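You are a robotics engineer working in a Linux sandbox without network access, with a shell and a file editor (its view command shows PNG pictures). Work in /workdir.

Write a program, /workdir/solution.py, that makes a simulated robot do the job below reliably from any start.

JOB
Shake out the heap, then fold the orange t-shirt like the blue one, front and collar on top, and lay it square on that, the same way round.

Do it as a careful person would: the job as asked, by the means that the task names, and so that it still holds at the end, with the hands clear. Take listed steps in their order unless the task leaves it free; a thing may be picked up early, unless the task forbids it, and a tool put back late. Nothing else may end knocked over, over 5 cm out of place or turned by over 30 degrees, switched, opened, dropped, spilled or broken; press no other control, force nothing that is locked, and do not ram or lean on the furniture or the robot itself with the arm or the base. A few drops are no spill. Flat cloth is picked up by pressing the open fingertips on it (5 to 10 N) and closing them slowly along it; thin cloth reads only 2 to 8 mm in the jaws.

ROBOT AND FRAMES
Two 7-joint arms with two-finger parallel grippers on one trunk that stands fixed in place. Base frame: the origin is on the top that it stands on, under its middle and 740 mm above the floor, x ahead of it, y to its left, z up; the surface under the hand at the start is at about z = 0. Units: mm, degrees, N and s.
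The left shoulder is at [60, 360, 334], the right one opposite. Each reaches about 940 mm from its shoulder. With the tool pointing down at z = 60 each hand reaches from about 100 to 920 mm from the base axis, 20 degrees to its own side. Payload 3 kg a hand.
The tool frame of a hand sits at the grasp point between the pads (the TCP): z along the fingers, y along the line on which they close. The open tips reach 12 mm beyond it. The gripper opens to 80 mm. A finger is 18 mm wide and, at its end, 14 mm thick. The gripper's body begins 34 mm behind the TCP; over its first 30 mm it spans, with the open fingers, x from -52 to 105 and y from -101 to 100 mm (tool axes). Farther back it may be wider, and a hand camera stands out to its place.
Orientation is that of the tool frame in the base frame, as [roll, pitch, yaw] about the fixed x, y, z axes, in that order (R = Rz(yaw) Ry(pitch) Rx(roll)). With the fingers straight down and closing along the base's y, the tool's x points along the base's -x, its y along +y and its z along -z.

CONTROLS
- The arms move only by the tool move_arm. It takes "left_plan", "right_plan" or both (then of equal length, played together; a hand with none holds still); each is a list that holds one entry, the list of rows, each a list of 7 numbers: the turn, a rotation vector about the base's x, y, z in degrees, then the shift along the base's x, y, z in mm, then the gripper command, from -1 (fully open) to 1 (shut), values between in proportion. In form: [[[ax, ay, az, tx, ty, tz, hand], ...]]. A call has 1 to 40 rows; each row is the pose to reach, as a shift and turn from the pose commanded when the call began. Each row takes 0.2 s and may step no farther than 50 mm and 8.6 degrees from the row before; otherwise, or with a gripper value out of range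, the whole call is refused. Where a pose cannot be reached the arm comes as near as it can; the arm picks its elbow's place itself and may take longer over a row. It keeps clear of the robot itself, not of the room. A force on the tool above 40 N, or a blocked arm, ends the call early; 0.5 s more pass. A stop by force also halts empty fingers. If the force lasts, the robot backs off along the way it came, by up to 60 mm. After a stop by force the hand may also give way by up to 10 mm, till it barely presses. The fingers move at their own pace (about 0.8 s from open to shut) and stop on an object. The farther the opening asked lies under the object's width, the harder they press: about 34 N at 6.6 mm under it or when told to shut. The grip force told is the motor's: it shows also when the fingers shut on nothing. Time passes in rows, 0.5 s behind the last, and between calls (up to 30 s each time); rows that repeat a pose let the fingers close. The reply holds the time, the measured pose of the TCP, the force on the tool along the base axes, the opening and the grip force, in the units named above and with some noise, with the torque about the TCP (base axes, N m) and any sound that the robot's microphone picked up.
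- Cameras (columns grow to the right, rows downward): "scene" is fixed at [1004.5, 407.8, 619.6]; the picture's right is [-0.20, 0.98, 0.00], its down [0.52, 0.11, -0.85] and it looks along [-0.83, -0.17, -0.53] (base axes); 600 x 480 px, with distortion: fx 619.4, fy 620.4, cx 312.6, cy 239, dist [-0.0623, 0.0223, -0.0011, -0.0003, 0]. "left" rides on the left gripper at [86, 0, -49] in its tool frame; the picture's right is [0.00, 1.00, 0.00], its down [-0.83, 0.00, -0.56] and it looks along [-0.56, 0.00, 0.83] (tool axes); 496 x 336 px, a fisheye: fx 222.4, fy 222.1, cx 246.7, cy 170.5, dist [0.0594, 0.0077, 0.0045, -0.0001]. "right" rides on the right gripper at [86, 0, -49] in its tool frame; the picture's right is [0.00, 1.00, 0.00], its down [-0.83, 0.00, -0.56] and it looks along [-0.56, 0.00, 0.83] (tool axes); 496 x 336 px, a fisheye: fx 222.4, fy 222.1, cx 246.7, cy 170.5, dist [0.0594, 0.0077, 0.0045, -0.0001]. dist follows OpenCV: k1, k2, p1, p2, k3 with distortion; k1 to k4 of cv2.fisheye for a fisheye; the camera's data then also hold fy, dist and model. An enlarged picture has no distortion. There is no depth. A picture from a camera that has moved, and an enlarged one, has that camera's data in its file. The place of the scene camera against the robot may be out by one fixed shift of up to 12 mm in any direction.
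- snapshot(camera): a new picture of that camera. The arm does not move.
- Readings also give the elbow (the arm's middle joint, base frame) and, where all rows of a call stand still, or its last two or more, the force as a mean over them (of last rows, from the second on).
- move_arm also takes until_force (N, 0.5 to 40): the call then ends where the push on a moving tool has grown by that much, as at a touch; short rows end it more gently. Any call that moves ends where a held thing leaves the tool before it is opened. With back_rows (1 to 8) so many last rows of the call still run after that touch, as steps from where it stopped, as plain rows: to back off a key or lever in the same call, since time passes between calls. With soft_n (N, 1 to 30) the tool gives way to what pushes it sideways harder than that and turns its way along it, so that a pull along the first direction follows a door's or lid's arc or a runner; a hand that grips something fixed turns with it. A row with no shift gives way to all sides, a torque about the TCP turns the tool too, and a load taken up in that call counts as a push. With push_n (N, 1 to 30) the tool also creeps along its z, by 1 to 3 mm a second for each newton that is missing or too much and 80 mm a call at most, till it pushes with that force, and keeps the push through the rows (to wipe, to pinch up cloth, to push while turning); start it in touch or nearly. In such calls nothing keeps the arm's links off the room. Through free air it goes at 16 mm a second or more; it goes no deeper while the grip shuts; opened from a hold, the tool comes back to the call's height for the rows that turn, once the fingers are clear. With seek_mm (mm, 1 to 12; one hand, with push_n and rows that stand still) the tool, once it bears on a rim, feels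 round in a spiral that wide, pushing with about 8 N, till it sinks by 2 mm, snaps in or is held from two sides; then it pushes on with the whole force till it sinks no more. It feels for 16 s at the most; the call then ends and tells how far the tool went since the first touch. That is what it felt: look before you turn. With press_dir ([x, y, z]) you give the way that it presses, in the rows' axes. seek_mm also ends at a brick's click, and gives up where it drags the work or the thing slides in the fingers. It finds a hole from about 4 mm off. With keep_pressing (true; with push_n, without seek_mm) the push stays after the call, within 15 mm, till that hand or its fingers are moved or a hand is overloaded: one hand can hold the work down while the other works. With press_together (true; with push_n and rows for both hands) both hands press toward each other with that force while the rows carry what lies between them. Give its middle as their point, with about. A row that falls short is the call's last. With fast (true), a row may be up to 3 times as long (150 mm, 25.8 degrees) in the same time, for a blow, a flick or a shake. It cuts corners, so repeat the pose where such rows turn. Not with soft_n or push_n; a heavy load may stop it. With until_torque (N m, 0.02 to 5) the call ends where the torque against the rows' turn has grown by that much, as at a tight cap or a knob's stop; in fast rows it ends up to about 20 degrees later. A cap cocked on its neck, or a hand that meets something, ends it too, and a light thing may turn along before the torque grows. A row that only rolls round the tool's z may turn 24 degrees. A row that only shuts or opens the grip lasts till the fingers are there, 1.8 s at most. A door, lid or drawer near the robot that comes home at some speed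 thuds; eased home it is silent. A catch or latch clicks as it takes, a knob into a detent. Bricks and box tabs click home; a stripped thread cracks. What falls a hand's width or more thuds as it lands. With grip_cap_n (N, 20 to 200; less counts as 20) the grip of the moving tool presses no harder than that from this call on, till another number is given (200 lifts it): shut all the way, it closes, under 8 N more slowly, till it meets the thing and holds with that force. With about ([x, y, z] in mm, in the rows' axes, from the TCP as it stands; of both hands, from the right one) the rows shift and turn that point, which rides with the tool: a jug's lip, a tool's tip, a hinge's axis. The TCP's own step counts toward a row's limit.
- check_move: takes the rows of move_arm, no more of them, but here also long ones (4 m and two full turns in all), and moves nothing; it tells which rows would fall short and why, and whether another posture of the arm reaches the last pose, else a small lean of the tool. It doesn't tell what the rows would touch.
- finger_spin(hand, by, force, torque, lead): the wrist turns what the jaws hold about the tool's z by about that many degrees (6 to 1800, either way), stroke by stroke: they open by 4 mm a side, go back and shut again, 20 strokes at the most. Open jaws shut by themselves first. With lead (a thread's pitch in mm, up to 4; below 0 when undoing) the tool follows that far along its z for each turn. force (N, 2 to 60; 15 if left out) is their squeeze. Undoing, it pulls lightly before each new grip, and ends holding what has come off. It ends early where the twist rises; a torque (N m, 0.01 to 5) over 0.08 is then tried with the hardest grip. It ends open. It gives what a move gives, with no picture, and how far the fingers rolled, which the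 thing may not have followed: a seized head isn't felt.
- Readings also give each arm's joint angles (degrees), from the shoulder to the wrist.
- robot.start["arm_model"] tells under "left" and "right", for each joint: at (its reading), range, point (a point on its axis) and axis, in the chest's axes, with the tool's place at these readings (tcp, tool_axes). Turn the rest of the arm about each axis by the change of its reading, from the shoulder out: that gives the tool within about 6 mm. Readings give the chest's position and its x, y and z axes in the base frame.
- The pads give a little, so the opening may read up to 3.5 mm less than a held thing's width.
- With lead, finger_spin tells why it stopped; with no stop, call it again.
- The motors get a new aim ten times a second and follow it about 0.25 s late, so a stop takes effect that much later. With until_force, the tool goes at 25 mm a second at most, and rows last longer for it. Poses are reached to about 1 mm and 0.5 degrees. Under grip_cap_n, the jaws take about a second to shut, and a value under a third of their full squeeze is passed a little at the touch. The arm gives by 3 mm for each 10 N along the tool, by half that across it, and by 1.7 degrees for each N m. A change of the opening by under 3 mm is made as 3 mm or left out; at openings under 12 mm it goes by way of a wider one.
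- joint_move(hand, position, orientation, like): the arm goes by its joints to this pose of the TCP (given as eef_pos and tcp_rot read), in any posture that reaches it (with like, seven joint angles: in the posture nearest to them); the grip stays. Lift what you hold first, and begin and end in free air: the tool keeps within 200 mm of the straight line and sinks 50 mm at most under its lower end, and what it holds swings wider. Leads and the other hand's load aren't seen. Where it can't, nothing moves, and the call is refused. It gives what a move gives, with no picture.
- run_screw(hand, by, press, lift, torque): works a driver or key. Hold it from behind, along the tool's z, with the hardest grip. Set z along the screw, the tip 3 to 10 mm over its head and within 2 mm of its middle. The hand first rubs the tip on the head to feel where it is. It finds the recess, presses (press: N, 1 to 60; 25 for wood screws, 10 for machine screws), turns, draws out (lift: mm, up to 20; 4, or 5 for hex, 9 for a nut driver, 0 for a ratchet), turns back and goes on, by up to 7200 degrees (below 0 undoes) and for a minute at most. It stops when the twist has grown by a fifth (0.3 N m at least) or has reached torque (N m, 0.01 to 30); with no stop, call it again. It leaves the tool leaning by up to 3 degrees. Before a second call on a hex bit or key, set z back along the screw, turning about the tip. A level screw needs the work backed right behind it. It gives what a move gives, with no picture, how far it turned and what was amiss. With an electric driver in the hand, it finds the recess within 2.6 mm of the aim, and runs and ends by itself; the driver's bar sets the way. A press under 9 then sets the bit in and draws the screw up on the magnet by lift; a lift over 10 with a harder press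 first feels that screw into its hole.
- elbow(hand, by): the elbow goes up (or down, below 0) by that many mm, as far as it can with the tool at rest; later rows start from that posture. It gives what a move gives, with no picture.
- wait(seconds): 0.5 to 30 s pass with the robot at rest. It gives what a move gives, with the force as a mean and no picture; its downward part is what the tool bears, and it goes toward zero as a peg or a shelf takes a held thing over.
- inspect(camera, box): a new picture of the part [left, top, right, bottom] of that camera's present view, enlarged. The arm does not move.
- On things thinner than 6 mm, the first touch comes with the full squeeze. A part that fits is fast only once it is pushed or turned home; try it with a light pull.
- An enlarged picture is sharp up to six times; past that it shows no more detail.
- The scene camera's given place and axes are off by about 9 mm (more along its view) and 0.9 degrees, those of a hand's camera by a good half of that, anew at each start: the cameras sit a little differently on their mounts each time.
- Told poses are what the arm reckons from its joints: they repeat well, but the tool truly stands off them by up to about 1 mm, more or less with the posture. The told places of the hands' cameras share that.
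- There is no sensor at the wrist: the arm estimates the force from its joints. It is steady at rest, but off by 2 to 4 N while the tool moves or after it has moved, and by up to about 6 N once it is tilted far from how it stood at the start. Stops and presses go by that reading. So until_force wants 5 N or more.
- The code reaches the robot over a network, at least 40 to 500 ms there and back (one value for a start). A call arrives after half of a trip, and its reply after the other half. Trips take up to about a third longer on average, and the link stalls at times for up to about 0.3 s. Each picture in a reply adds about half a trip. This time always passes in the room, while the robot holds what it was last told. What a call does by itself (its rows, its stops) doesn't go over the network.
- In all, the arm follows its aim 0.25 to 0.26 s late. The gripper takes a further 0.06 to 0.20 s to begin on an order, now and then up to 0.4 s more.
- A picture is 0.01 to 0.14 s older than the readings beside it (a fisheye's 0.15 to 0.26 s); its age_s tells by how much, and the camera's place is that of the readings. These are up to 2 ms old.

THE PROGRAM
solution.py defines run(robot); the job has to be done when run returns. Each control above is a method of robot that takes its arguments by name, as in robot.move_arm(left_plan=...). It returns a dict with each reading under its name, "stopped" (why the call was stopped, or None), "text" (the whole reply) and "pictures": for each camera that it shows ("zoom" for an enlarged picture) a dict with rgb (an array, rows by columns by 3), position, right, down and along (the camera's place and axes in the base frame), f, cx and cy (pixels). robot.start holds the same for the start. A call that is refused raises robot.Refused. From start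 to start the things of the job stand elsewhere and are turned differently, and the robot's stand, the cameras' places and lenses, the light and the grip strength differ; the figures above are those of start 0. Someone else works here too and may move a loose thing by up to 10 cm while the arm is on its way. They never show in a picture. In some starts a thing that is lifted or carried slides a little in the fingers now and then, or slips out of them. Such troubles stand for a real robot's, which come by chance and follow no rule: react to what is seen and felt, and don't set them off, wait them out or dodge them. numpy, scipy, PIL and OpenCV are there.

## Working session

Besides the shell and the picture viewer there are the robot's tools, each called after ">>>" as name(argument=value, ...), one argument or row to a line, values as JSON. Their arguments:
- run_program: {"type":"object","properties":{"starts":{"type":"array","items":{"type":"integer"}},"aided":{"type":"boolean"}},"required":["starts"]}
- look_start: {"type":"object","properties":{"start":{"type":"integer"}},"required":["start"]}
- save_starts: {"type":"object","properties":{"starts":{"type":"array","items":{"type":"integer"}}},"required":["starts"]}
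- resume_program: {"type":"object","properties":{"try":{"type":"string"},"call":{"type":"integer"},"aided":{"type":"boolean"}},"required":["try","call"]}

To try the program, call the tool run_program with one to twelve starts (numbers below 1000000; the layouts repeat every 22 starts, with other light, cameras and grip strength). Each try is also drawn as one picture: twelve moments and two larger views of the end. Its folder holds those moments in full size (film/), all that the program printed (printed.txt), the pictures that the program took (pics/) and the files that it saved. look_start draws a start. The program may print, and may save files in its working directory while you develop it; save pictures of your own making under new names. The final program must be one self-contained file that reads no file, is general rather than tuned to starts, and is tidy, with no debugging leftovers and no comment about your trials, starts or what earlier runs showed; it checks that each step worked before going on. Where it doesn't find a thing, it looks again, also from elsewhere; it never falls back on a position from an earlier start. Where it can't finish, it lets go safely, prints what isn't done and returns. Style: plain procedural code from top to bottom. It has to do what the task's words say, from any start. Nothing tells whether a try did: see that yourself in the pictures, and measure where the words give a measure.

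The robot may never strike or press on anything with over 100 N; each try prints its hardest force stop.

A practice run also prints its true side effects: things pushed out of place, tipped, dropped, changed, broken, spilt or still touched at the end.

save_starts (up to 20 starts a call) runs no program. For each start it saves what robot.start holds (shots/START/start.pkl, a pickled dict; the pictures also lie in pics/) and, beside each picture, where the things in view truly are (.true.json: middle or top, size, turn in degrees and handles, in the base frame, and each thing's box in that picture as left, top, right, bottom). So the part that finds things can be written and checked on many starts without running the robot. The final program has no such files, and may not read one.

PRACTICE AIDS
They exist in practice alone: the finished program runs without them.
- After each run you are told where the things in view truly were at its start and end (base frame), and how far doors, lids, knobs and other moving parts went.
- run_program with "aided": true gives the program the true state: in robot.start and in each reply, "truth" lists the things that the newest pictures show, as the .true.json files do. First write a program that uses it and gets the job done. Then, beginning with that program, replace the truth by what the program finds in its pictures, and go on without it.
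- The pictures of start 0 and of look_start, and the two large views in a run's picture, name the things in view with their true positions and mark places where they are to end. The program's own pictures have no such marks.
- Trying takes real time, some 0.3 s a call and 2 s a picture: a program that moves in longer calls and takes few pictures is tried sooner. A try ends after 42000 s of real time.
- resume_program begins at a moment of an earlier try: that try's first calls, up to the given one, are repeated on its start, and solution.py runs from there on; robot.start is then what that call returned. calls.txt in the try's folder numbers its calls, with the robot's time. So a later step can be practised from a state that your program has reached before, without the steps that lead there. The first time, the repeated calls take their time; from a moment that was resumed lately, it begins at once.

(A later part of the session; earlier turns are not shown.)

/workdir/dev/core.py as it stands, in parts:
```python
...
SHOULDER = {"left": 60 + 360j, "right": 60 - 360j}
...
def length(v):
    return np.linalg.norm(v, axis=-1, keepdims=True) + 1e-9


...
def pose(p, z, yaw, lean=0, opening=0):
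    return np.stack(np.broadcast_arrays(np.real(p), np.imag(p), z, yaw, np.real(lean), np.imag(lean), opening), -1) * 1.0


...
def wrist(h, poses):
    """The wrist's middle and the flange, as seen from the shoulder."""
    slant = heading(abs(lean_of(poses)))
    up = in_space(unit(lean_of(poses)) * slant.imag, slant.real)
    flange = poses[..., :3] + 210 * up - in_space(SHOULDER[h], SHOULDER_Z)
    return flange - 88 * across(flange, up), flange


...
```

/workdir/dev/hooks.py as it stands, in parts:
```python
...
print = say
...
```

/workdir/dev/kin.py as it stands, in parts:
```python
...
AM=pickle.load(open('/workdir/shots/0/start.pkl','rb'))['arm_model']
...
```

```bash
cd /workdir; cat > /tmp/a.py <<'E'
import sys; sys.path.insert(0,'/workdir/dev')
from st import *
import kin
print(kin.AM['right']['range'])
for r in (215,230,245,260,275,290):
    o=[]
    for lean in (22,30,34,22+4j,30+3j,20+10j,20+16j):
        p=SHOULDER['right']+r+1j*np.arange(-200,300,10); back=-1j
        w=pose(p,18,-90,lean*back,80); o.append(length(wrist('right',w)[0]).min().round())
    print(r,*o)
E
python /tmp/a.py
```

```text
[[-164.0, 164.0], [-99.0, 99.0], [-164.0, 164.0], [6.0, 174.0], [-164.0, 164.0], [-33.0, 179.0], [-209.0, 119.0]]
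215 172.0 178.0 182.0 180.0 184.0 195.0 213.0
230 184.0 189.0 193.0 193.0 196.0 208.0 226.0
245 196.0 201.0 205.0 205.0 208.0 221.0 240.0
260 208.0 214.0 217.0 218.0 221.0 234.0 253.0
275 221.0 226.0 229.0 231.0 233.0 248.0 267.0
290 234.0 239.0 242.0 244.0 246.0 261.0 281.0
```

```bash
cd /workdir; grep -E "laid tips|pushed|fit 70|^survey" runs/070_start1300/log.txt | head -12 | cut -c1-150; grep -E "laid tips|pushed|fit 70|^survey" runs/070_start1315/log.txt | head -12 | cut -c1-150
```

```text
survey t=21 c=15 (549.7432816255189-366.7817347607603j) ('(313,-496)@133', 39, [523.0, 257.0, 257.0, 797.0], [[4.9, 3.7, 3.8, 0.0, 0.1, -0.2], [8.9, 1
   laid tips (470,0)@0 150 span 355 off pile 373 t=78 c=36 l[320, 128, 155, -90, 0, 0] op 6.7 r[320, -128, 155, 90, 0, 0] op 3.8
   fit 70 0.68 (464,-35)@-7
   laid tips (470,0)@0 150 span 355 off pile 373 t=103 c=48 l[320, 128, 155, -90, 0, 0] op 4.1 r[320, -128, 155, 90, 0, 0] op 3.8
   fit 70 0.99 (464,-27)@-4
   fit 70 0.96 (464,-24)@-4
   pushed t=140 c=66 goal (546,-185)@140 thought (439,-348)@148 l[460, 570, 340, -50, 0, 0] op 34.2 r[490, -382, 442, -30, 19, -11] op 80.0
L6 t=144 c=69 real=1300 step=pushed mid (363,-14) area 59 print 0 whole True held []
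   fit 70 0.95 (464,-24)@-4
   pushed t=163 c=76 goal (559,-192)@149 thought (550,-187)@141 l[460, 570, 340, -50, 0, 0] op 34.2 r[594, -143, 442, 45, 16, 16] op 80.0
L7 t=167 c=79 real=1363 step=pushed mid (362,-11) area 58 print 0 whole True held []
   fit 70 0.78 (465,-23)@-4
survey t=19 c=15 (533.4909130246647-342.6990480311553j) ('(365,-538)@136', 38, [523.0, 257.0, 257.0, 799.0], [[1.0, 4.0, 2.2, 0.1, -0.5, 0.4], [-2.1, 
   laid tips (470,0)@0 150 span 355 off pile 410 t=78 c=36 l[320, 128, 155, -90, 0, 0] op 6.2 r[320, -128, 155, 90, 0, 0] op 3.4
   fit 70 0.62 (463,-32)@-7
   laid tips (470,0)@0 150 span 355 off pile 410 t=101 c=48 l[320, 128, 155, -90, 0, 0] op 4.2 r[320, -128, 155, 90, 0, 0] op 3.4
   fit 70 0.98 (471,-31)@-3
   fit 70 0.96 (471,-30)@-3
   pushed t=135 c=66 goal (546,-185)@140 thought (478,-381)@154 l[460, 570, 340, -50, 0, 0] op 34.2 r[527, -413, 443, -30, 19, -11] op 80.1
L6 t=138 c=69 real=1303 step=pushed mid (361,-25) area 63 print 0 whole True held []
   fit 70 0.96 (470,-31)@-3
   pushed t=152 c=76 goal (561,-185)@155 thought (523,-280)@155 l[460, 570, 340, -50, 0, 0] op 34.2 r[573, -313, 442, -30, 19, -11] op 80.1
L7 t=156 c=79 real=1323 step=pushed mid (362,-25) area 63 print 0 whole True held []
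   fit 70 0.95 (470,-31)@-3
```

```bash
cd /workdir && wc -l dev/parts/*.py && cat build.sh && cat dev/parts/4_*.py
```

```text
  135 dev/parts/1_head.py
  194 dev/parts/2_arms.py
  372 dev/parts/3_sight.py
  278 dev/parts/4_cloth.py
  243 dev/parts/5_spread.py
  312 dev/parts/6_fold.py
 1534 total
#!/bin/bash
cd /workdir; cat dev/parts/[1-6]_*.py > dev/core.py
sed 's/^    return np.min(np.broadcast_arrays(\*margins), 0)/    now["m"] = [now.get("m", [0])[-1], (list(poses), np.array(np.broadcast_arrays(*margins)))]; return np.min(np.broadcast_arrays(*margins), 0)/' dev/core.py | cat - dev/hooks.py "$@" > solution.py; python3 -m py_compile solution.py && wc -l dev/core.py
# ---------------------------------------------------------------- handling cloth

def holding(hands, middle, z, angle, span=0, rolls=None):
    """Poses of shut hands that stand span apart along angle, with their cameras outward.

    The wrists roll apart by rolls; without them, those of hands that are close together do as far as they easily can.
    """
    poses = {}
    for k, h in enumerate(hands):
        outward = SIDE[h] * heading(angle)
        p = middle + outward * span / 2
        roll = (len(hands) == 2) * (np.asarray(span) < 200) * np.clip((abs(p - SHOULDER[h]) + z - 390) / 8, 0, 10)
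        lean = outward * (roll if rolls is None else rolls[k])
        poses[h] = pose(p, np.maximum(z, height(p, 5) + 22), angle - 90 - 90 * SIDE[h], lean)
    return poses


def descent(h, grip, opening, inward, levels):
    """Poses so far above a pinch, with the jaws so far open and the finger on the inward side over the grip."""
    grip, inward, opening = grip[..., None, :], np.asarray(inward)[..., None], np.atleast_1d(opening)
    p = flat(grip) - inward * opening / 2
    lean = lean_of(leaned(h, pose(p[..., :1], PINCH_Z, grip[..., 3], lean_of(grip))))
    slant = lean / heading(grip[..., 3])
    z = PINCH_Z + 0.13 * abs(slant.real) + np.radians(abs(slant.imag)) * (opening / 2 + 14)
    return pose(p, z + scene["pile_top"] * (off_pile(p[..., :1]) < -5) + levels, grip[..., 3], lean, opening)


def pinch_room(grips, opening, inward=0):
    return room({h: descent(h, grip, opening, inward, [135, 60, 0]) for h, grip in grips.items()}).min(-1)


def holds(h, least=0.7):
    return h in shut_hands() and least < now["reply"][h + "_opening"]


def check_hold(hands, least=0.7):
    for h in hands:
        if not holds(h, least):
            raise RuntimeError(f"the {h} hand holds no cloth")


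def pinch(grips, opening, inward=0, least=1.9, force=12):
    """Presses the open fingertips on the cloth and shuts them slowly; the one on the inward side stands still.

    Jaws that close to under least mm try again a little deeper and farther in.
    """
    above = {h: descent(h, grip, opening, inward, [135, 42]) for h, grip in grips.items()}
    middle = np.mean([flat(p) for p in [*grips.values(), *(now[h] for h in shut_hands())]])
    aside = {h: unit(flat(grip) - middle) * over(150 - abs(flat(grip) - middle)) for h, grip in grips.items()}
    if pinch_room(grips, opening, inward) < -8:
        raise RuntimeError("no room for the pinch")
    travel({h: way[0] + pose(aside[h], 0, 0) for h, way in above.items()})
    go(above)
    gaps = np.r_[np.linspace(opening, 12, 5), 0, 0]
    for h, grip in grips.items():
        on_pile = above[h][1, 2] > 80
        levels, deeper = [25, 20, 15, 10, 6, 4, 2] + [0, -2, -4] * int(on_pile), 0
        for enough in (least, 0.9 * least, 0.78 * least):
            way = descent(h, grip, opening, inward, levels)
            go({h: way}, may_stop=True, anyway=True, until_force=9 if on_pile else force)
            level = levels[-1] - 2 + over(now["reply"][h + "_eef_pos"][2] - way[-1, 2] - 0.2) - deeper
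            go({h: descent(h, grip, gaps, inward, level + (gaps == 0))}, may_stop=True, anyway=True)
            if holds(h, enough) or level > 16:
                break
            deeper += -1 if now["reply"]["stopped"] else 0.6
            go({h: pose(flat(now[h]), now[h][2] + np.array([4, 4, 4]), grip[3], lean_of(now[h]), opening)}, anyway=True)
            grip = grip + pose(5 * inward * (off_pile(flat(grip)) > 25), 0, 0)
        check_hold([h], 0.78 * least)


def let_go(hands, toward, opening, stroke=0, climb=0):
    """Opens with one finger standing still, strokes the cloth's edge flat and rises."""
    shifts = toward * (opening * np.array([0.25] + [0.5] * 6) + stroke * np.array([0, 0, 0, 0.5, 1, 1, 1]))
    rises = np.array([0, 0, 0, climb / 2, climb, 50, 110])
    gaps = opening * np.array([0.5] + [1] * 6)
    keep = [0, 1, 2, 3, 4, 5, 6] if stroke > 20 else [0, 1, 2, 4, 5, 6] if stroke else [0, 1, 2, 5, 6]
    go({h: pose(flat(now[h]) + shifts, now[h][2] + rises, now[h][3], lean_of(now[h]), gaps)[keep] for h in hands}, anyway=True)


def rise(h):
    """Lifts an open hand off the cloth, away from the other hand and the trunk."""
    aside = np.r_[0, 70 * heading(np.arange(0, 360, 45))]
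    ways = pose(flat(now[h]) + np.outer(aside, [0, 1]), now[h][2] + np.array([45, 120]), now[h][3], lean_of(now[h]), 34)
    go({h: ways[np.argmax(np.minimum(room({h: ways[:, 1]}, now), 70) - abs(aside) / 10)]}, 70, anyway=True)


def set_down(hands):
    """Lowers what these hands hold, opens them and lifts them clear."""
    ways = {}
    for h in hands:
        low = min(now[h][2], height(flat(now[h])) + 45)
        lean = unit(lean_of(now[h])) * min(abs(lean_of(now[h])), 12) * (abs(flat(now["left"] - now["right"])) < 200)
        ways[h] = pose(flat(now[h]), low, now[h][3], lean, np.array([0, 34, 34, 34]))
    if ways:
        if room(rows_through(ways, 45), now).min() < 0:
            travel({})
        go(ways, anyway=True)
    for h in ways:
        rise(h)


def lift(goals, speed):
    """Peels the held shirt off what it lies on and takes it to these poses. It must not drag over the pile."""
    start, end = (np.mean([flat(poses[h]) for h in goals]) for poses in (now, goals))
    along, choices = scene["shirt"] - start, []
    for peel in (1.2, 0.8, 0.4, 0) if off_pile(start + along * np.arange(3)).min() < -10 else (0.4, 0):
        middle = start + peel * along * np.array([0.2, 0.75, 1, 0.5, 0]) + (end - start) * np.array([0, 0, 0, 0.5, 1])
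        for share in np.array([[0, 0.1, 0.4, 0.7, 1], [0.2, 0.7, 1, 1, 1]]):
            ways = {}
            for h, goal in goals.items():
                first, last = flat(now[h]) - start + 1e-6, flat(goal) - end + 1e-6
                ways[h] = now[h] + np.outer(share, goal - now[h])
                z = now[h][2] + (goal[2] - now[h][2]) * np.array([0.15, 0.5, 1, 1, 1])
                ways[h][:, :3] = in_space(middle + first * (last / first) ** share, z)
            choices.append((min(room(rows_through(ways, speed), now)[1:].min(), -2), ways))
    go(max(choices, key=lambda c: c[0])[1], speed)
    check_hold(goals)


def pile_at(goal, ease=1):
    miss, askew = goal[0] - scene["pile"][0], np.angle(goal[1] / scene["pile"][1], deg=True)
    return abs(miss) <= ease * PILE_SLACK and abs(askew) <= ease * PILE_SKEW


def draw_pile(goal):
    """Slides the bare pile to this frame, with open fingertips pressed on its top."""
    pile, share, choices = scene["pile"], np.r_[0, 0, np.linspace(0, 1, 6)], []
    turn, z = share * np.angle(goal[1] / pile[1], deg=True), scene["pile_top"] + np.r_[130, 32, [12] * 6]
    frames = pile[0] + share * (goal[0] - pile[0]), pile[1] * heading(turn)
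    spot, direction, roll = (a.reshape(-1, 1) for a in np.meshgrid(np.r_[0, 40 * 1j ** np.arange(0, 4, 0.5)],
                                                                   heading(np.arange(0, 360, 30)), (0, 12, 22)))
    p = place(frames, spot)
    for h in HANDS:
        yaw = yaw_for(h, p[:, [4]], direction) + turn
        ways = pose(p, z, yaw, roll * heading(yaw), 80)
        cost = 3 * abs(lean_of(leaned(h, ways) - ways))[:, 2:].max(1) + (abs(spot) / 4 + roll / 3)[:, 0]
        cost += 2 * over(20 - room({h: ways}, mind_pile=False).min(1)) + abs(p - SHOULDER[h]).max(1) / 100 + luck(10, len(p))
        choices.append((cost.min(), h, ways[cost.argmin()]))
    _, h, way = min(choices, key=lambda c: c[0])
    travel({h: way[0]})
    scene.setdefault("home", pile)
    go({h: way[1]})
    go({h: way[2] - pose(0, 8, 0)}, 4, may_stop=True, anyway=True, until_force=6)
    way[:, 2] = now[h][2]
    go({h: way[3:]}, 12, may_stop=True, anyway=True, push_n=6)
    scene["pile"], stopped = (goal[0] + flat(now[h] - way[-1]), goal[1]), now["reply"]["stopped"]
    take_bearings([h])
    go({h: now[h] + pose(0, np.array([30, 120]), 0)}, anyway=True)
    follow_pile([view_of(scene["pile"][0])])
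    if stopped:
        raise RuntimeError(stopped)


def pushing_left(pile, goal):
    """About how far the pile has yet to be pushed, square to its sides. A push from close by an arm counts for more."""
    miss = local(pile, goal[0])
    legs = np.array([miss.real, 1j * miss.imag]) * pile[1]
    cramped = np.minimum(*(abs(goal[0] - 150 * unit(legs) - s) for s in SHOULDER.values())) < 270
    return abs(legs) @ (1 + 3 * cramped) + 5 * over(abs(np.angle(goal[1] / pile[1], deg=True)) - 10)


def push_pile(goal):
    """Slides the pile, with the folded shirt on it, toward this frame by one push of open fingers, low against a side.

    The hand leans back, so that only its fingertips touch, and steers the pile along an arc.
    True if the pile is nearly there and no push would bring it nearer.
    """
    pile, choices = scene["pile"], []
    miss, askew = local(pile, goal[0]), np.angle(goal[1] / pile[1], deg=True)
    share, z = np.r_[0, 0, 0, np.linspace(0, 1, 4)], np.r_[140, 40, [18] * 5]
    postures = (1, 22, 0), (1, 30, 15), (-1, 14, 40)
    for ahead, steer, h, (facing, lean, cost) in itertools.product(1j ** np.arange(4), (0, -7, 7, -14, 14), HANDS, postures):
        far = max((miss / ahead).real / np.ceil(abs(miss) / 210 + 0.01), min(4 * (abs(askew) - 10), 80), 25)
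        turn = share * np.clip(askew + steer, -far / 5, far / 5)
        middle, back = place(pile, ahead * far * share * heading(turn / 2)), -ahead * pile[1] * heading(turn)
        after = middle[-1], pile[1] * heading(turn[-1])
        gain = pushing_left(pile, goal) - pushing_left(after, goal)
        if gain <= 0 and abs(askew) <= 1.5 * PILE_SKEW:
            continue
        yaw = yaw_for(h, pile[0] + 120 * back[0], facing * back[0]) + turn
        behind = 103 + 9 * abs(ahead.real) + np.array([35, 25, 25, 0, 0, 0, 0])
        way = pose(middle + back * behind, z, yaw, lean * back, 80)
        spare = min(room({h: way}, mind_pile=False).min(), 25)
        cost += awkward(h, flat(way) + 6 * lean_of(way)).max() / 3 + abs(pile[0] - SHOULDER[h]) / 100 + abs(steer)
        cost += 3.5 * abs(lean_of(leaned(h, way) - way))[1:].max()
        cost += 2 * over(outside(scene["table"], middle[-1]) + 85) - (0.6 + 120 / far) * gain + luck(15)
        if spare > -12:
            choices.append((spare - 5 * over(-spare) - cost, h, way, after, back[-1]))
    if not choices and pile_at(goal, 1.5):
        return True
    if not choices:
        raise RuntimeError("no room to push the pile")
    _, h, way, after, back = max(choices, key=lambda c: c[0])
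    travel({h: way[0]})
    go({h: way[1]}, anyway=True)
    go({h: way[2:]}, 12, may_stop=True, anyway=True)
    scene["pile"], stopped = (after[0] + flat(now[h] - way[-1]), after[1]), now["reply"]["stopped"]
    scene["shirt"] = scene["pile"][0]
    go({h: now[h] + pose(back * np.array([25, 45]), np.array([0, 120]), 0)}, anyway=True)
    if stopped:
        raise RuntimeError(stopped)


def recover(keep_hold):
    """After a hitch: opens the hands and lifts them clear. One that holds the shirt up may keep it."""
    now["reply"] = now["robot"].wait(seconds=0.5)
    take_bearings(HANDS)
    keeper = [h for h in HANDS if keep_hold and holds(h) and now[h][2] > 120][:1]
    holders = [] if keeper else list(filter(holds, HANDS))
    for h in HANDS:
        try:
            if h in keeper:
                scene["shirt"] = flat(now[h])
            elif h not in holders and (now[h][6] == 0 or now[h][2] < 120):
                go({h: pose(flat(now[h]), now[h][2] + np.zeros(3), now[h][3], lean_of(now[h]), 34)}, anyway=True)
                rise(h)
            if h == HANDS[-1]:
                set_down(holders)
        except (RuntimeError, now["robot"].Refused) as hitch:
            print("while letting go:", hitch)


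# ---------------------------------------------------------------- choosing places

def luck(amount, shape=None):
    """Chance, which grows with each hitch in a row, so that a step that failed is done another way."""
    return now["dice"].uniform(0, amount * scene["hitches"], shape)


def awkward(h, p):
    """How hard it is for this hand to work at p."""
    reach = abs(p - SHOULDER[h])
    cramped = over(310 - reach) + 2 * over(280 - reach) + 3 * over(260 - abs(p - SHOULDER[OTHER[h]]))
    return cramped + over(reach - 680) + over(170 - np.real(p))


def pair_cost(frame, spot):
    """How hard it is to work with the left hand at this spot of the frame and the right one opposite."""
    askew = abs(np.angle(frame[1], deg=True))
    return awkward("left", place(frame, spot)) + awkward("right", place(frame, np.conj(spot))) + askew / 4


def crowding(frame, half, mind_pile=True):
    """The cost of a cloth of this half outline reaching onto the pile, against the arms or over the table's edge."""
    free = [-outside(scene["table"], GRID) - 5] + [abs(GRID - s) - 105 for s in SHOULDER.values()]
    free += [off_pile(GRID) - 15] * mind_pile
    rim = even_outline(mirrored(half))[0]
    points = place((frame[0][:, None], frame[1][:, None]), np.r_[rim[::4], (rim[::12] + rim.mean()) / 2, rim.mean()])
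    depth = over(-value_at(np.min(free, 0), points)).max(1)
    return 5 * depth + depth**2 / 4


def spots(xs, ys, angles, lengths=0):
    """Every combination of a place, a direction and a length."""
    return [a.ravel() for a in np.meshgrid(xs[:, None] + 1j * ys, heading(angles), lengths)]


def best_lay(hands, frame, laid, cost, drop, span=0, halt=999):
    """The cheapest candidate for a lay that leaves the arms room: its index and the way of the hands.

    frame is where the shirt's free end comes to lie, pointing away from the hands, laid is how far they have room
    to draw back and drop how high they begin.
    """
    for k in np.argsort(cost)[:1600].reshape(-1, 40):
        away, far = frame[1][k, None], laid[k, None]
        back = np.minimum(far, [-20, -65, 25, -20, 5, 110, halt, 999])
        z = (drop + 0 * laid)[k, None] - back + [95, 95, 95, 50, 0, 0, 0, 0]
        z[:, -1] = 30 if halt < 999 else 45
        spans = span - over(span - HEM_SPAN) * np.array([0, 0, 0, 0, 0, 0.7, 1, 1])
        angle = pair_angle(away * (1j if len(hands) == 2 else -SIDE[hands[0]]))
        ways = holding(hands, frame[0][k, None] - away * back, z, angle, spans)
        spare = (room(ways, PARK) + [0, 10, 10, 0, 0, 0, 0, 0]).min(-1)
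        if spare.max() > 6:
            best = np.argmin(cost[k] + over(20 - spare) + 1e4 * (spare <= 6))
            return k[best], {h: way[best] for h, way in ways.items()}
    raise RuntimeError("no room to lay the shirt")
```

```bash
cd /workdir && cat dev/parts/6_*.py
```

```text
# ---------------------------------------------------------------- folding

def widths(shirt, frame, places):
    """How far the cloth reaches to the left and to the right at these places of its length."""
    return np.array([[edge_along(shirt, frame, t, 1j * side) for t in places] for side in (1, -1)])


def top_of(shirt, lay):
    """The frame of a shirt that was laid by its hem, and whether it lies flat."""
    model = pattern(TOP + [-165 + 170j, -175 + 143j, -330 + 143j])
    model = part_of(model, (abs(model[0].imag) < 110) | (model[0].real < -180))
    _, frame = best_fit(shirt, model, lay[1] * heading(np.arange(-6, 7, 2)))
    shoulders = matched(shirt["edge"], model, frame)[model[0].real > -58].mean()
    return frame, shoulders > 0.55 and widths(shirt, frame, (-90, -120)).max(1).min() > 155


def pair(left, right, z=0):
    """Poses of the two shut hands at these places."""
    return holding(HANDS, (left + right) / 2, z, pair_angle(left - right), abs(left - right))


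def page_turn(start, goal, last, rise):
    """Places and heights along a half circle that ends so high above what lies at the goal."""
    sweep = np.linspace(0, np.pi, 7)[1:]
    z = np.interp(sweep, [0, np.pi], [height(start, 5) + 18, height(goal) + last]) + min(0.39 * abs(goal - start), rise) * np.sin(sweep)
    return start + (goal - start) * (1 - np.cos(sweep)) / 2, z


def turn_flap(choices, inward):
    """Pinches an edge and turns it inward like a page. False if there is no room for that.

    A choice is a cost and one move (start, goal, lean) for each hand that takes part.
    """
    best = (-np.inf, None, None)
    for cost, moves in sorted(choices, key=lambda c: c[0]):
        if best[0] > 5 - cost:
            break
        for hands, *angles in itertools.product((HANDS, HANDS[::-1]), *[pair_angle(inward * np.array([1j, -1j]))] * len(moves)):
            grips, ways, effort = {}, {}, 0
            for h, angle, (start, goal, lean) in zip(hands, angles, moves):
                yaw = angle - 90 - 90 * SIDE[h]
                lean *= 1 if (lean / heading(yaw)).real > 0 else 0.6
                grips[h], ways[h] = pose(start, 0, yaw, lean), pose(*page_turn(start, goal, 30, 60), yaw, lean)
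                effort += abs(angle - 90) / 50 + awkward(h, start) / 20 + abs(start - SHOULDER[h]) / 100
            spare = min(pinch_room(grips, 28, inward), room(ways).min(), 20)
            if spare > -5:
                best = max(best, (spare - 5 * over(-spare) - cost - effort / len(moves), grips, ways), key=lambda c: c[0])
    _, grips, ways = best
    if grips is None:
        return False
    pinch(grips, 28, inward)
    go(ways)
    check_hold(grips)
    let_go(grips, inward, 30, 8, 15)
    return True


def fold_side(shirt, frame, side):
    """Folds a side across the back by its sleeve and its corner of the hem, or draws a folded sleeve farther in.

    A sleeve that looks short has a pleat in it, and one beside the pile has to climb it: both go the farther.
    """
    inward, sleeves = -1j * side * frame[1], []
    reaches, opposite = np.min([widths(shirt, frame, CHEST + off)[::side] for off in (-8, 8)], 0)
    line = FOLD_LINE + 5 * (opposite.max() < 135)
    for along, reach in zip(CHEST, reaches):
        for short in (0, 18, 36) if reach > 180 else (0, -10) if reaches.max() > 135 else (18, 30, 0):
            aside = reach - 32 - short
            if reaches.max() > 135:
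                far = 2 * (aside + 2 - line) + 0.35 * over(217 - reach) + 0.25 * height(place(frame, along))
                cost = 0.5 * abs(short) + over(abs(along + 90) - 15)
            else:
                far, cost = 2 * (reach + 6 - line), 0.2 * abs(short - 18)
            start = place(frame, along + 1j * side * aside)
            cost += reaches.max() - reach + 2 * over(outside(scene["table"], start) + 40)
            if reach > 0.85 * reaches.max():
                sleeves.append((cost, start, start + far * (inward + 0.04 * frame[1])))
    hem = near_end(shirt, frame, [110 * side], 34)[0].real
    aside = min(edge_along(shirt, frame, hem, 1j * side), 150) - 32
    choices = [(cost + 60, [(*sleeve, 0)]) for cost, *sleeve in sleeves]
    if hem < -270 and aside > 95:
        corner = place(frame, hem + 1j * side * np.array([aside, 2 * HEM_LINE - aside]))
        choices += [(cost + lean / 4, [(*sleeve, lean * frame[1]), (*corner, 0)]) for cost, *sleeve in sleeves for lean in (0, 20)]
    return turn_flap(choices, inward)


def fold_corner(shirt, frame, side, hem):
    """Lays a corner of the hem toward the hem's middle."""
    corner = outermost(shirt, frame, hem + 40 + 130j * side, unit(-0.6 + 1j * side), 90)
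    start = corner + 34 * just_inside(shirt, corner)[1]
    goal = place(frame, hem + 22 + 1j * (10 * side + local(frame, corner).imag / 4))
    return turn_flap([(up, [(start + up * frame[1], goal + up * frame[1], 0)]) for up in (0, 15, 30)], -1j * side * frame[1])


def near_end(shirt, frame, asides, inset):
    """Places in the frame, at these distances from its middle, so far inside the end that is toward the robot."""
    return np.array([1j * s - 100 + inset - edge_along(shirt, frame, 1j * s - 100, -1) for s in asides])


def slope_length(frame):
    """How much longer than it looks from above the shirt is for lying with its neck on the pile."""
    return 0.3 * height(frame[0])


def fold_hem(shirt, frame, hem):
    """Pinches the hem's ends, with the flaps that lie on them, and lays it up to the collar."""
    choices, crease = [], slope_length(frame) - HALF
    for inset in range(30, 106, 15):
        left, right = widths(shirt, frame, hem + inset + np.array([-10, 0, 10])).mean(1)
        for shift in (0, -6, 6):
            span = max(left + right - 34, 124)
            ends = hem + inset + 1j * ((left - right) / 2 + shift + np.array([0.5, -0.5]) * span)
            start, goal = place(frame, np.array([ends.mean(), 2 * crease - hem - inset - 14 + 1j * shift]))
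            grips = pair(*place(frame, ends))
            ways = holding(HANDS, *page_turn(start, goal, 38, 150), pair_angle(1j * frame[1]), span + 2)
            spare = min(pinch_room(grips, 28, frame[1]), room(ways).min(), 4)
            choices.append((5 * spare - inset - 2 * abs(shift), spare, grips, ways))
    _, spare, grips, ways = max(choices, key=lambda c: c[0])
    if spare < -8:
        raise RuntimeError("the hem is out of reach")
    pinch(grips, 28, frame[1])
    go(ways)
    check_hold(HANDS)
    let_go(HANDS, frame[1], 28)
    scene["shirt"] = place(frame, -100)


def turn_over(shirt, frame, end):
    """Clamps the folded shirt's fold with both hands, lifts it and lays it front up on the pile.

    One finger of each hand stands on the shirt, the other on the table behind it. The hands keep their distance
    and, where they can, their roll, so that the cloth between them stays smooth.
    """
    if off_pile(frame[0]) > 0:
        follow_pile([view_of(scene["pile"][0])])
    left, right = widths(shirt, frame, end + np.array([20, 30, 40])).mean(1)
    asides = (left - right) / 2 + np.array([1, -1]) * (np.clip((left + right) / 2 - 18, 62, GRIP_ASIDE) - 8)
    ends = near_end(shirt, frame, asides, 0) + [8j, -8j]
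    size = slope_length(frame) - ends.real.mean() - 2
    span, angle = abs(ends[0] - ends[1]), pair_angle((ends[0] - ends[1]) * frame[1])
    inset = max([24] + [mm for mm in range(26, 39, 2) if off_pile(place(frame, ends + mm + 14)).min() > 19])
    start, inward = place(frame, ends.mean() + inset), heading(angle - 90)
    grips = {h: grip + pose(0, 0, 0, -3 * inward) for h, grip in holding(HANDS, start, 0, angle, span, ROLLS).items()}
    first, last = pinch_room(grips, 46, inward), room(lay_way(scene["pile"], size, span, ROLLS[..., None])).min(-1)
    easy = [(abs(flat(grips[h]) - SHOULDER[h]) - 300) / 14 - 5 * scene["hitches"] for h in HANDS]
    cramp = over(ROLLS - easy).sum(0) * (1 + 2 * scene["hitches"])
    change = (ROLLS[:, None] - ROLLS[..., None]) ** 2
    cost = (over(10 - first) ** 2 + 2 * ROLLS.max(0) + 6 * cramp)[:, None] + over(10 - last) ** 2 + 2 * change.sum(0)
    first, last = np.unravel_index((cost + luck(10, cost.shape)).argmin(), cost.shape)
    pinch({h: grip[first] for h, grip in grips.items()}, 46, inward, 4.6, 25)
    scene["lay"] = None, None
    up = holding(HANDS, start + inward * np.array([0, 22, 34]), np.array([70, 140, size + 55]), angle, span + 3, ROLLS[:, first])
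    ways = lay_way(scene["pile"], size, span, ROLLS[:, last])
    share = np.linspace(0.25, 1, 4)
    middle = start + 34 * inward * (1 - share) + share * (flat(ways["left"][0] + ways["right"][0]) / 2 - start)
    rolls = ROLLS[:, [first]] * (1 - share) + ROLLS[:, [last]] * share
    there = holding(HANDS, middle, ways["left"][0, 2], angle + share * (ways["right"][0, 3] - angle), span + 3, rolls)
    go({h: np.vstack([up[h], there[h]]) for h in HANDS})
    follow_pile([corrected(p) for p in snap(HANDS)])
    scene["shirt"] = scene["pile"][0]
    go(lay_way(scene["pile"], size, span, ROLLS[:, last]))
    check_hold(HANDS)
    go({h: now[h] + pose(0, 0, 0, opening=15) for h in HANDS}, anyway=True)
    let_go(HANDS, -scene["pile"][1], 50, 12, 25)
    scene["lay"] = "folded", None


def squared(shirt, frame):
    """The frame, set anew on the top and the middle of a shirt whose sides are folded in."""
    top = np.mean([edge_along(shirt, frame, aside - 100, 1) for aside in (40j, -40j)]) - 100
    left, right = np.median(widths(shirt, frame, np.arange(-50, -171, -15)), 1)
    return place(frame, top + 0.5j * (left - right)), frame[1]


def fold(shirt, frame):
    """Does the next fold of the shirt that lies face down in this frame. False if it no longer lends itself to that."""
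    end = np.median(near_end(shirt, frame, (-35, 0, 35), 0).real)
    reaches = widths(shirt, frame, CHEST)
    scene["folds"] += 1
    if end > -140 or np.median(reaches, 1).min() < 45 or scene["folds"] > 9:
        return False
    wide = [side for side, reach in zip((1, -1), reaches) if (reach + np.clip(reaches.sum(0) - 175, 0, 14)).max() > 118]
    if end < -250 and scene["folds"] <= 4 and any(fold_side(shirt, frame, side) for side in wide):
        return True
    if reaches.sum(0).max() > 210:
        return False
    if end > -250:
        turn_over(shirt, frame, end)
        return True
    hem = widths(shirt, frame, end + np.arange(15, 90, 10)).max(1)
    flared = [side for side, reach in zip((1, -1), hem) if reach > 98 + 10 * scene["corners"]]
    if scene["corners"] < 2 and any([fold_corner(shirt, frame, side, end) for side in flared]):
        scene["corners"] += 1
    else:
        frame = squared(shirt, frame)
        scene["lay"] = "face down", frame
        hem = near_end(shirt, frame, (-58, -35, 35, 58), 0).real
        fold_hem(shirt, frame, min(hem.max(), np.median(hem) + 18) + 10 * scene["hitches"])
    return True


def side_places(shirt, frame):
    """How far from the frame's origin the shirt's four sides run, and how far their outermost points reach."""
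    sides = frame[1] * 1j ** np.arange(4)[:, None]
    reaches, facing = ((shirt["edge"][0] - frame[0]) / sides).real, (shirt["edge"][1] / sides).real
    return np.nanmedian(np.where(facing > 0.7 * facing.max(1, keepdims=True), reaches, np.nan), 1), reaches.max(1)


def folded_frame(shirt):
    """The frame in the middle of the folded shirt, square to its sides."""
    chords = unit(np.roll(shirt["edge"][0], 10) - shirt["edge"][0]) / scene["pile"][1]
    frame = shirt["middle"], scene["pile"][1] * unit((chords**4).mean()) ** 0.25
    return place(frame, side_places(shirt, frame)[0] @ 1j ** np.arange(4) / 2), frame[1]


def wrinkles(shirt, frame):
    """How steeply light and shade change on the plain part of the folded shirt's front, in percent per mm."""
    daisy = shirt["print"].mean()
    plain = ~grown(~shirt["mask"], 18) & (abs(GRID - daisy) > 50) & (abs(GRID - daisy - PRINT * frame[1]) > 72)
    slope = np.hypot(*np.gradient(cv2.GaussianBlur(shirt["shading"], (0, 0), 1), CELL))
    return 100 * np.nanpercentile(np.r_[slope[plain], 0], 90)


def faults(shirt, frame, slack):
    """What is amiss with the folded shirt in this frame, by more than slack."""
    runs, reaches = side_places(shirt, frame)
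    size, edges = reaches - FOLDED_BOX, side_places(shirt, scene["pile"])[1] - FOLDED_BOX
    if not face_up(shirt, frame[0]):
        return ["its front is not on top"]
    collar = local(frame, shirt["print"].mean()) + PRINT - reaches[0]
    excess = {"its size differs from the blue one's": abs(size[:2] + size[2:]).max() - 21,
              "a part of it sticks out": (reaches - runs).max() - 15,
              "it is not smooth": 6 * (wrinkles(shirt, frame) - 2.25 - 0.3 * scene["refolds"]),
              "its collar is out of place": max(abs(collar.real), abs(collar.imag)) - 17,
              "it lies askew": 2 * (abs(np.angle(frame[1] / scene["pile"][1], deg=True)) - 8),
              "it lies off the pile's edges": max(abs(edges).max() - 21, shirt["blue beside"] / 40 - 10)}
    return [fault for fault, amount in excess.items() if amount > slack]


def keep_folded(shirt, pile_below):
    """Checks the folded shirt; True if it is to stay so. From then on, it tells where the pile is that it hides.

    pile_below is the pile's frame within the shirt's, once the shirt has been kept.
    """
    frame = folded_frame(shirt)
    if pile_below:
        scene["pile"] = place(frame, pile_below[0]), frame[1] * pile_below[1]
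    scene["faults"] = faults(shirt, frame, 8 if pile_below else 0)
    if scene["faults"] and now["reply"]["time"] < LAST_START:
        print("folding it anew:", "; ".join(scene["faults"]))
        scene.update(lay=(None, None), refolds=scene["refolds"] + 1)
        return False
    scene["lay"] = "folded", (local(frame, scene["pile"][0]), scene["pile"][1] / frame[1])
    return True


# ---------------------------------------------------------------- the job

def advance():
    """Does the next step: with the shirt in a hand, or else after a look at it. True once no step is left to do."""
    if shut_hands():
        return pass_on(shut_hands()[0])
    shirt = look() if scene["shirt"] is not None else None
    if shirt is None:
        scene["shirt"] = survey(now["dice"].uniform(-12, 12) if "camera_error" in scene else 0)
        return False
    how, frame = scene["lay"] if scene["hitches"] < 3 or scene["lay"][0] == "folded" else (None, None)
    if how == "by two tips" and (grips := flat_hem(shirt, frame)):
        plan, needed = plan_hem_lay()
        return lay_by_hem(*grips, *plan) if pile_at(needed) else draw_pile(needed)
    if how == "by the hem":
        frame, lies_flat = top_of(shirt, frame)
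        wrong_side = face_up(shirt, place(frame, -PRINT))
        if wrong_side or not lies_flat:
            return take_sleeve(shirt, frame, wrong_side)
        how = "face down"
        scene.update(lay=(how, frame), folds=0, corners=0)
    if how == "face down" and fold(shirt, frame):
        return False
    if how == "folded" and keep_folded(shirt, frame):
        return "home" not in scene or pile_at(scene["home"]) or push_pile(scene["home"])
    scene["faults"] = ["it is not folded"]
    needed = plan_hem_lay()[1]
    way_clear = off_pile(shirt["edge"][0] - np.linspace(0, needed[0] - scene["pile"][0], 8)[:, None]).min() > 15
    if way_clear and not pile_at(needed) and not scene["hitches"]:
        return draw_pile(needed)
    return take_tip(shirt)


def run(robot):
    scene.clear()
    scene.update(shirt=None, lay=(None, None), hitches=0, refolds=0, faults=["it was not found"])
    now.clear()
    now.update(robot=robot, reply=robot.start, dice=np.random.default_rng(0))
    take_bearings(HANDS)
    finished = False
    while not finished and scene["hitches"] < 8 and now["reply"]["time"] < TIME_LIMIT:
        try:
            finished = advance()
            scene["hitches"] = 0
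        except (RuntimeError, robot.Refused) as hitch:
            print("step broken off:", hitch)
            scene["hitches"] += 1
            recover(scene["hitches"] < 2)
    if not finished:
        recover(False)
    if scene["faults"]:
        print("Not done with the orange t-shirt:", "; ".join(scene["faults"]))
    else:
        print("The orange t-shirt lies folded on the blue one.")
    if "home" in scene and abs(scene["home"][0] - scene["pile"][0]) > 2 * PILE_SLACK:
        print("Not done: the pile is not back in its place.")
```

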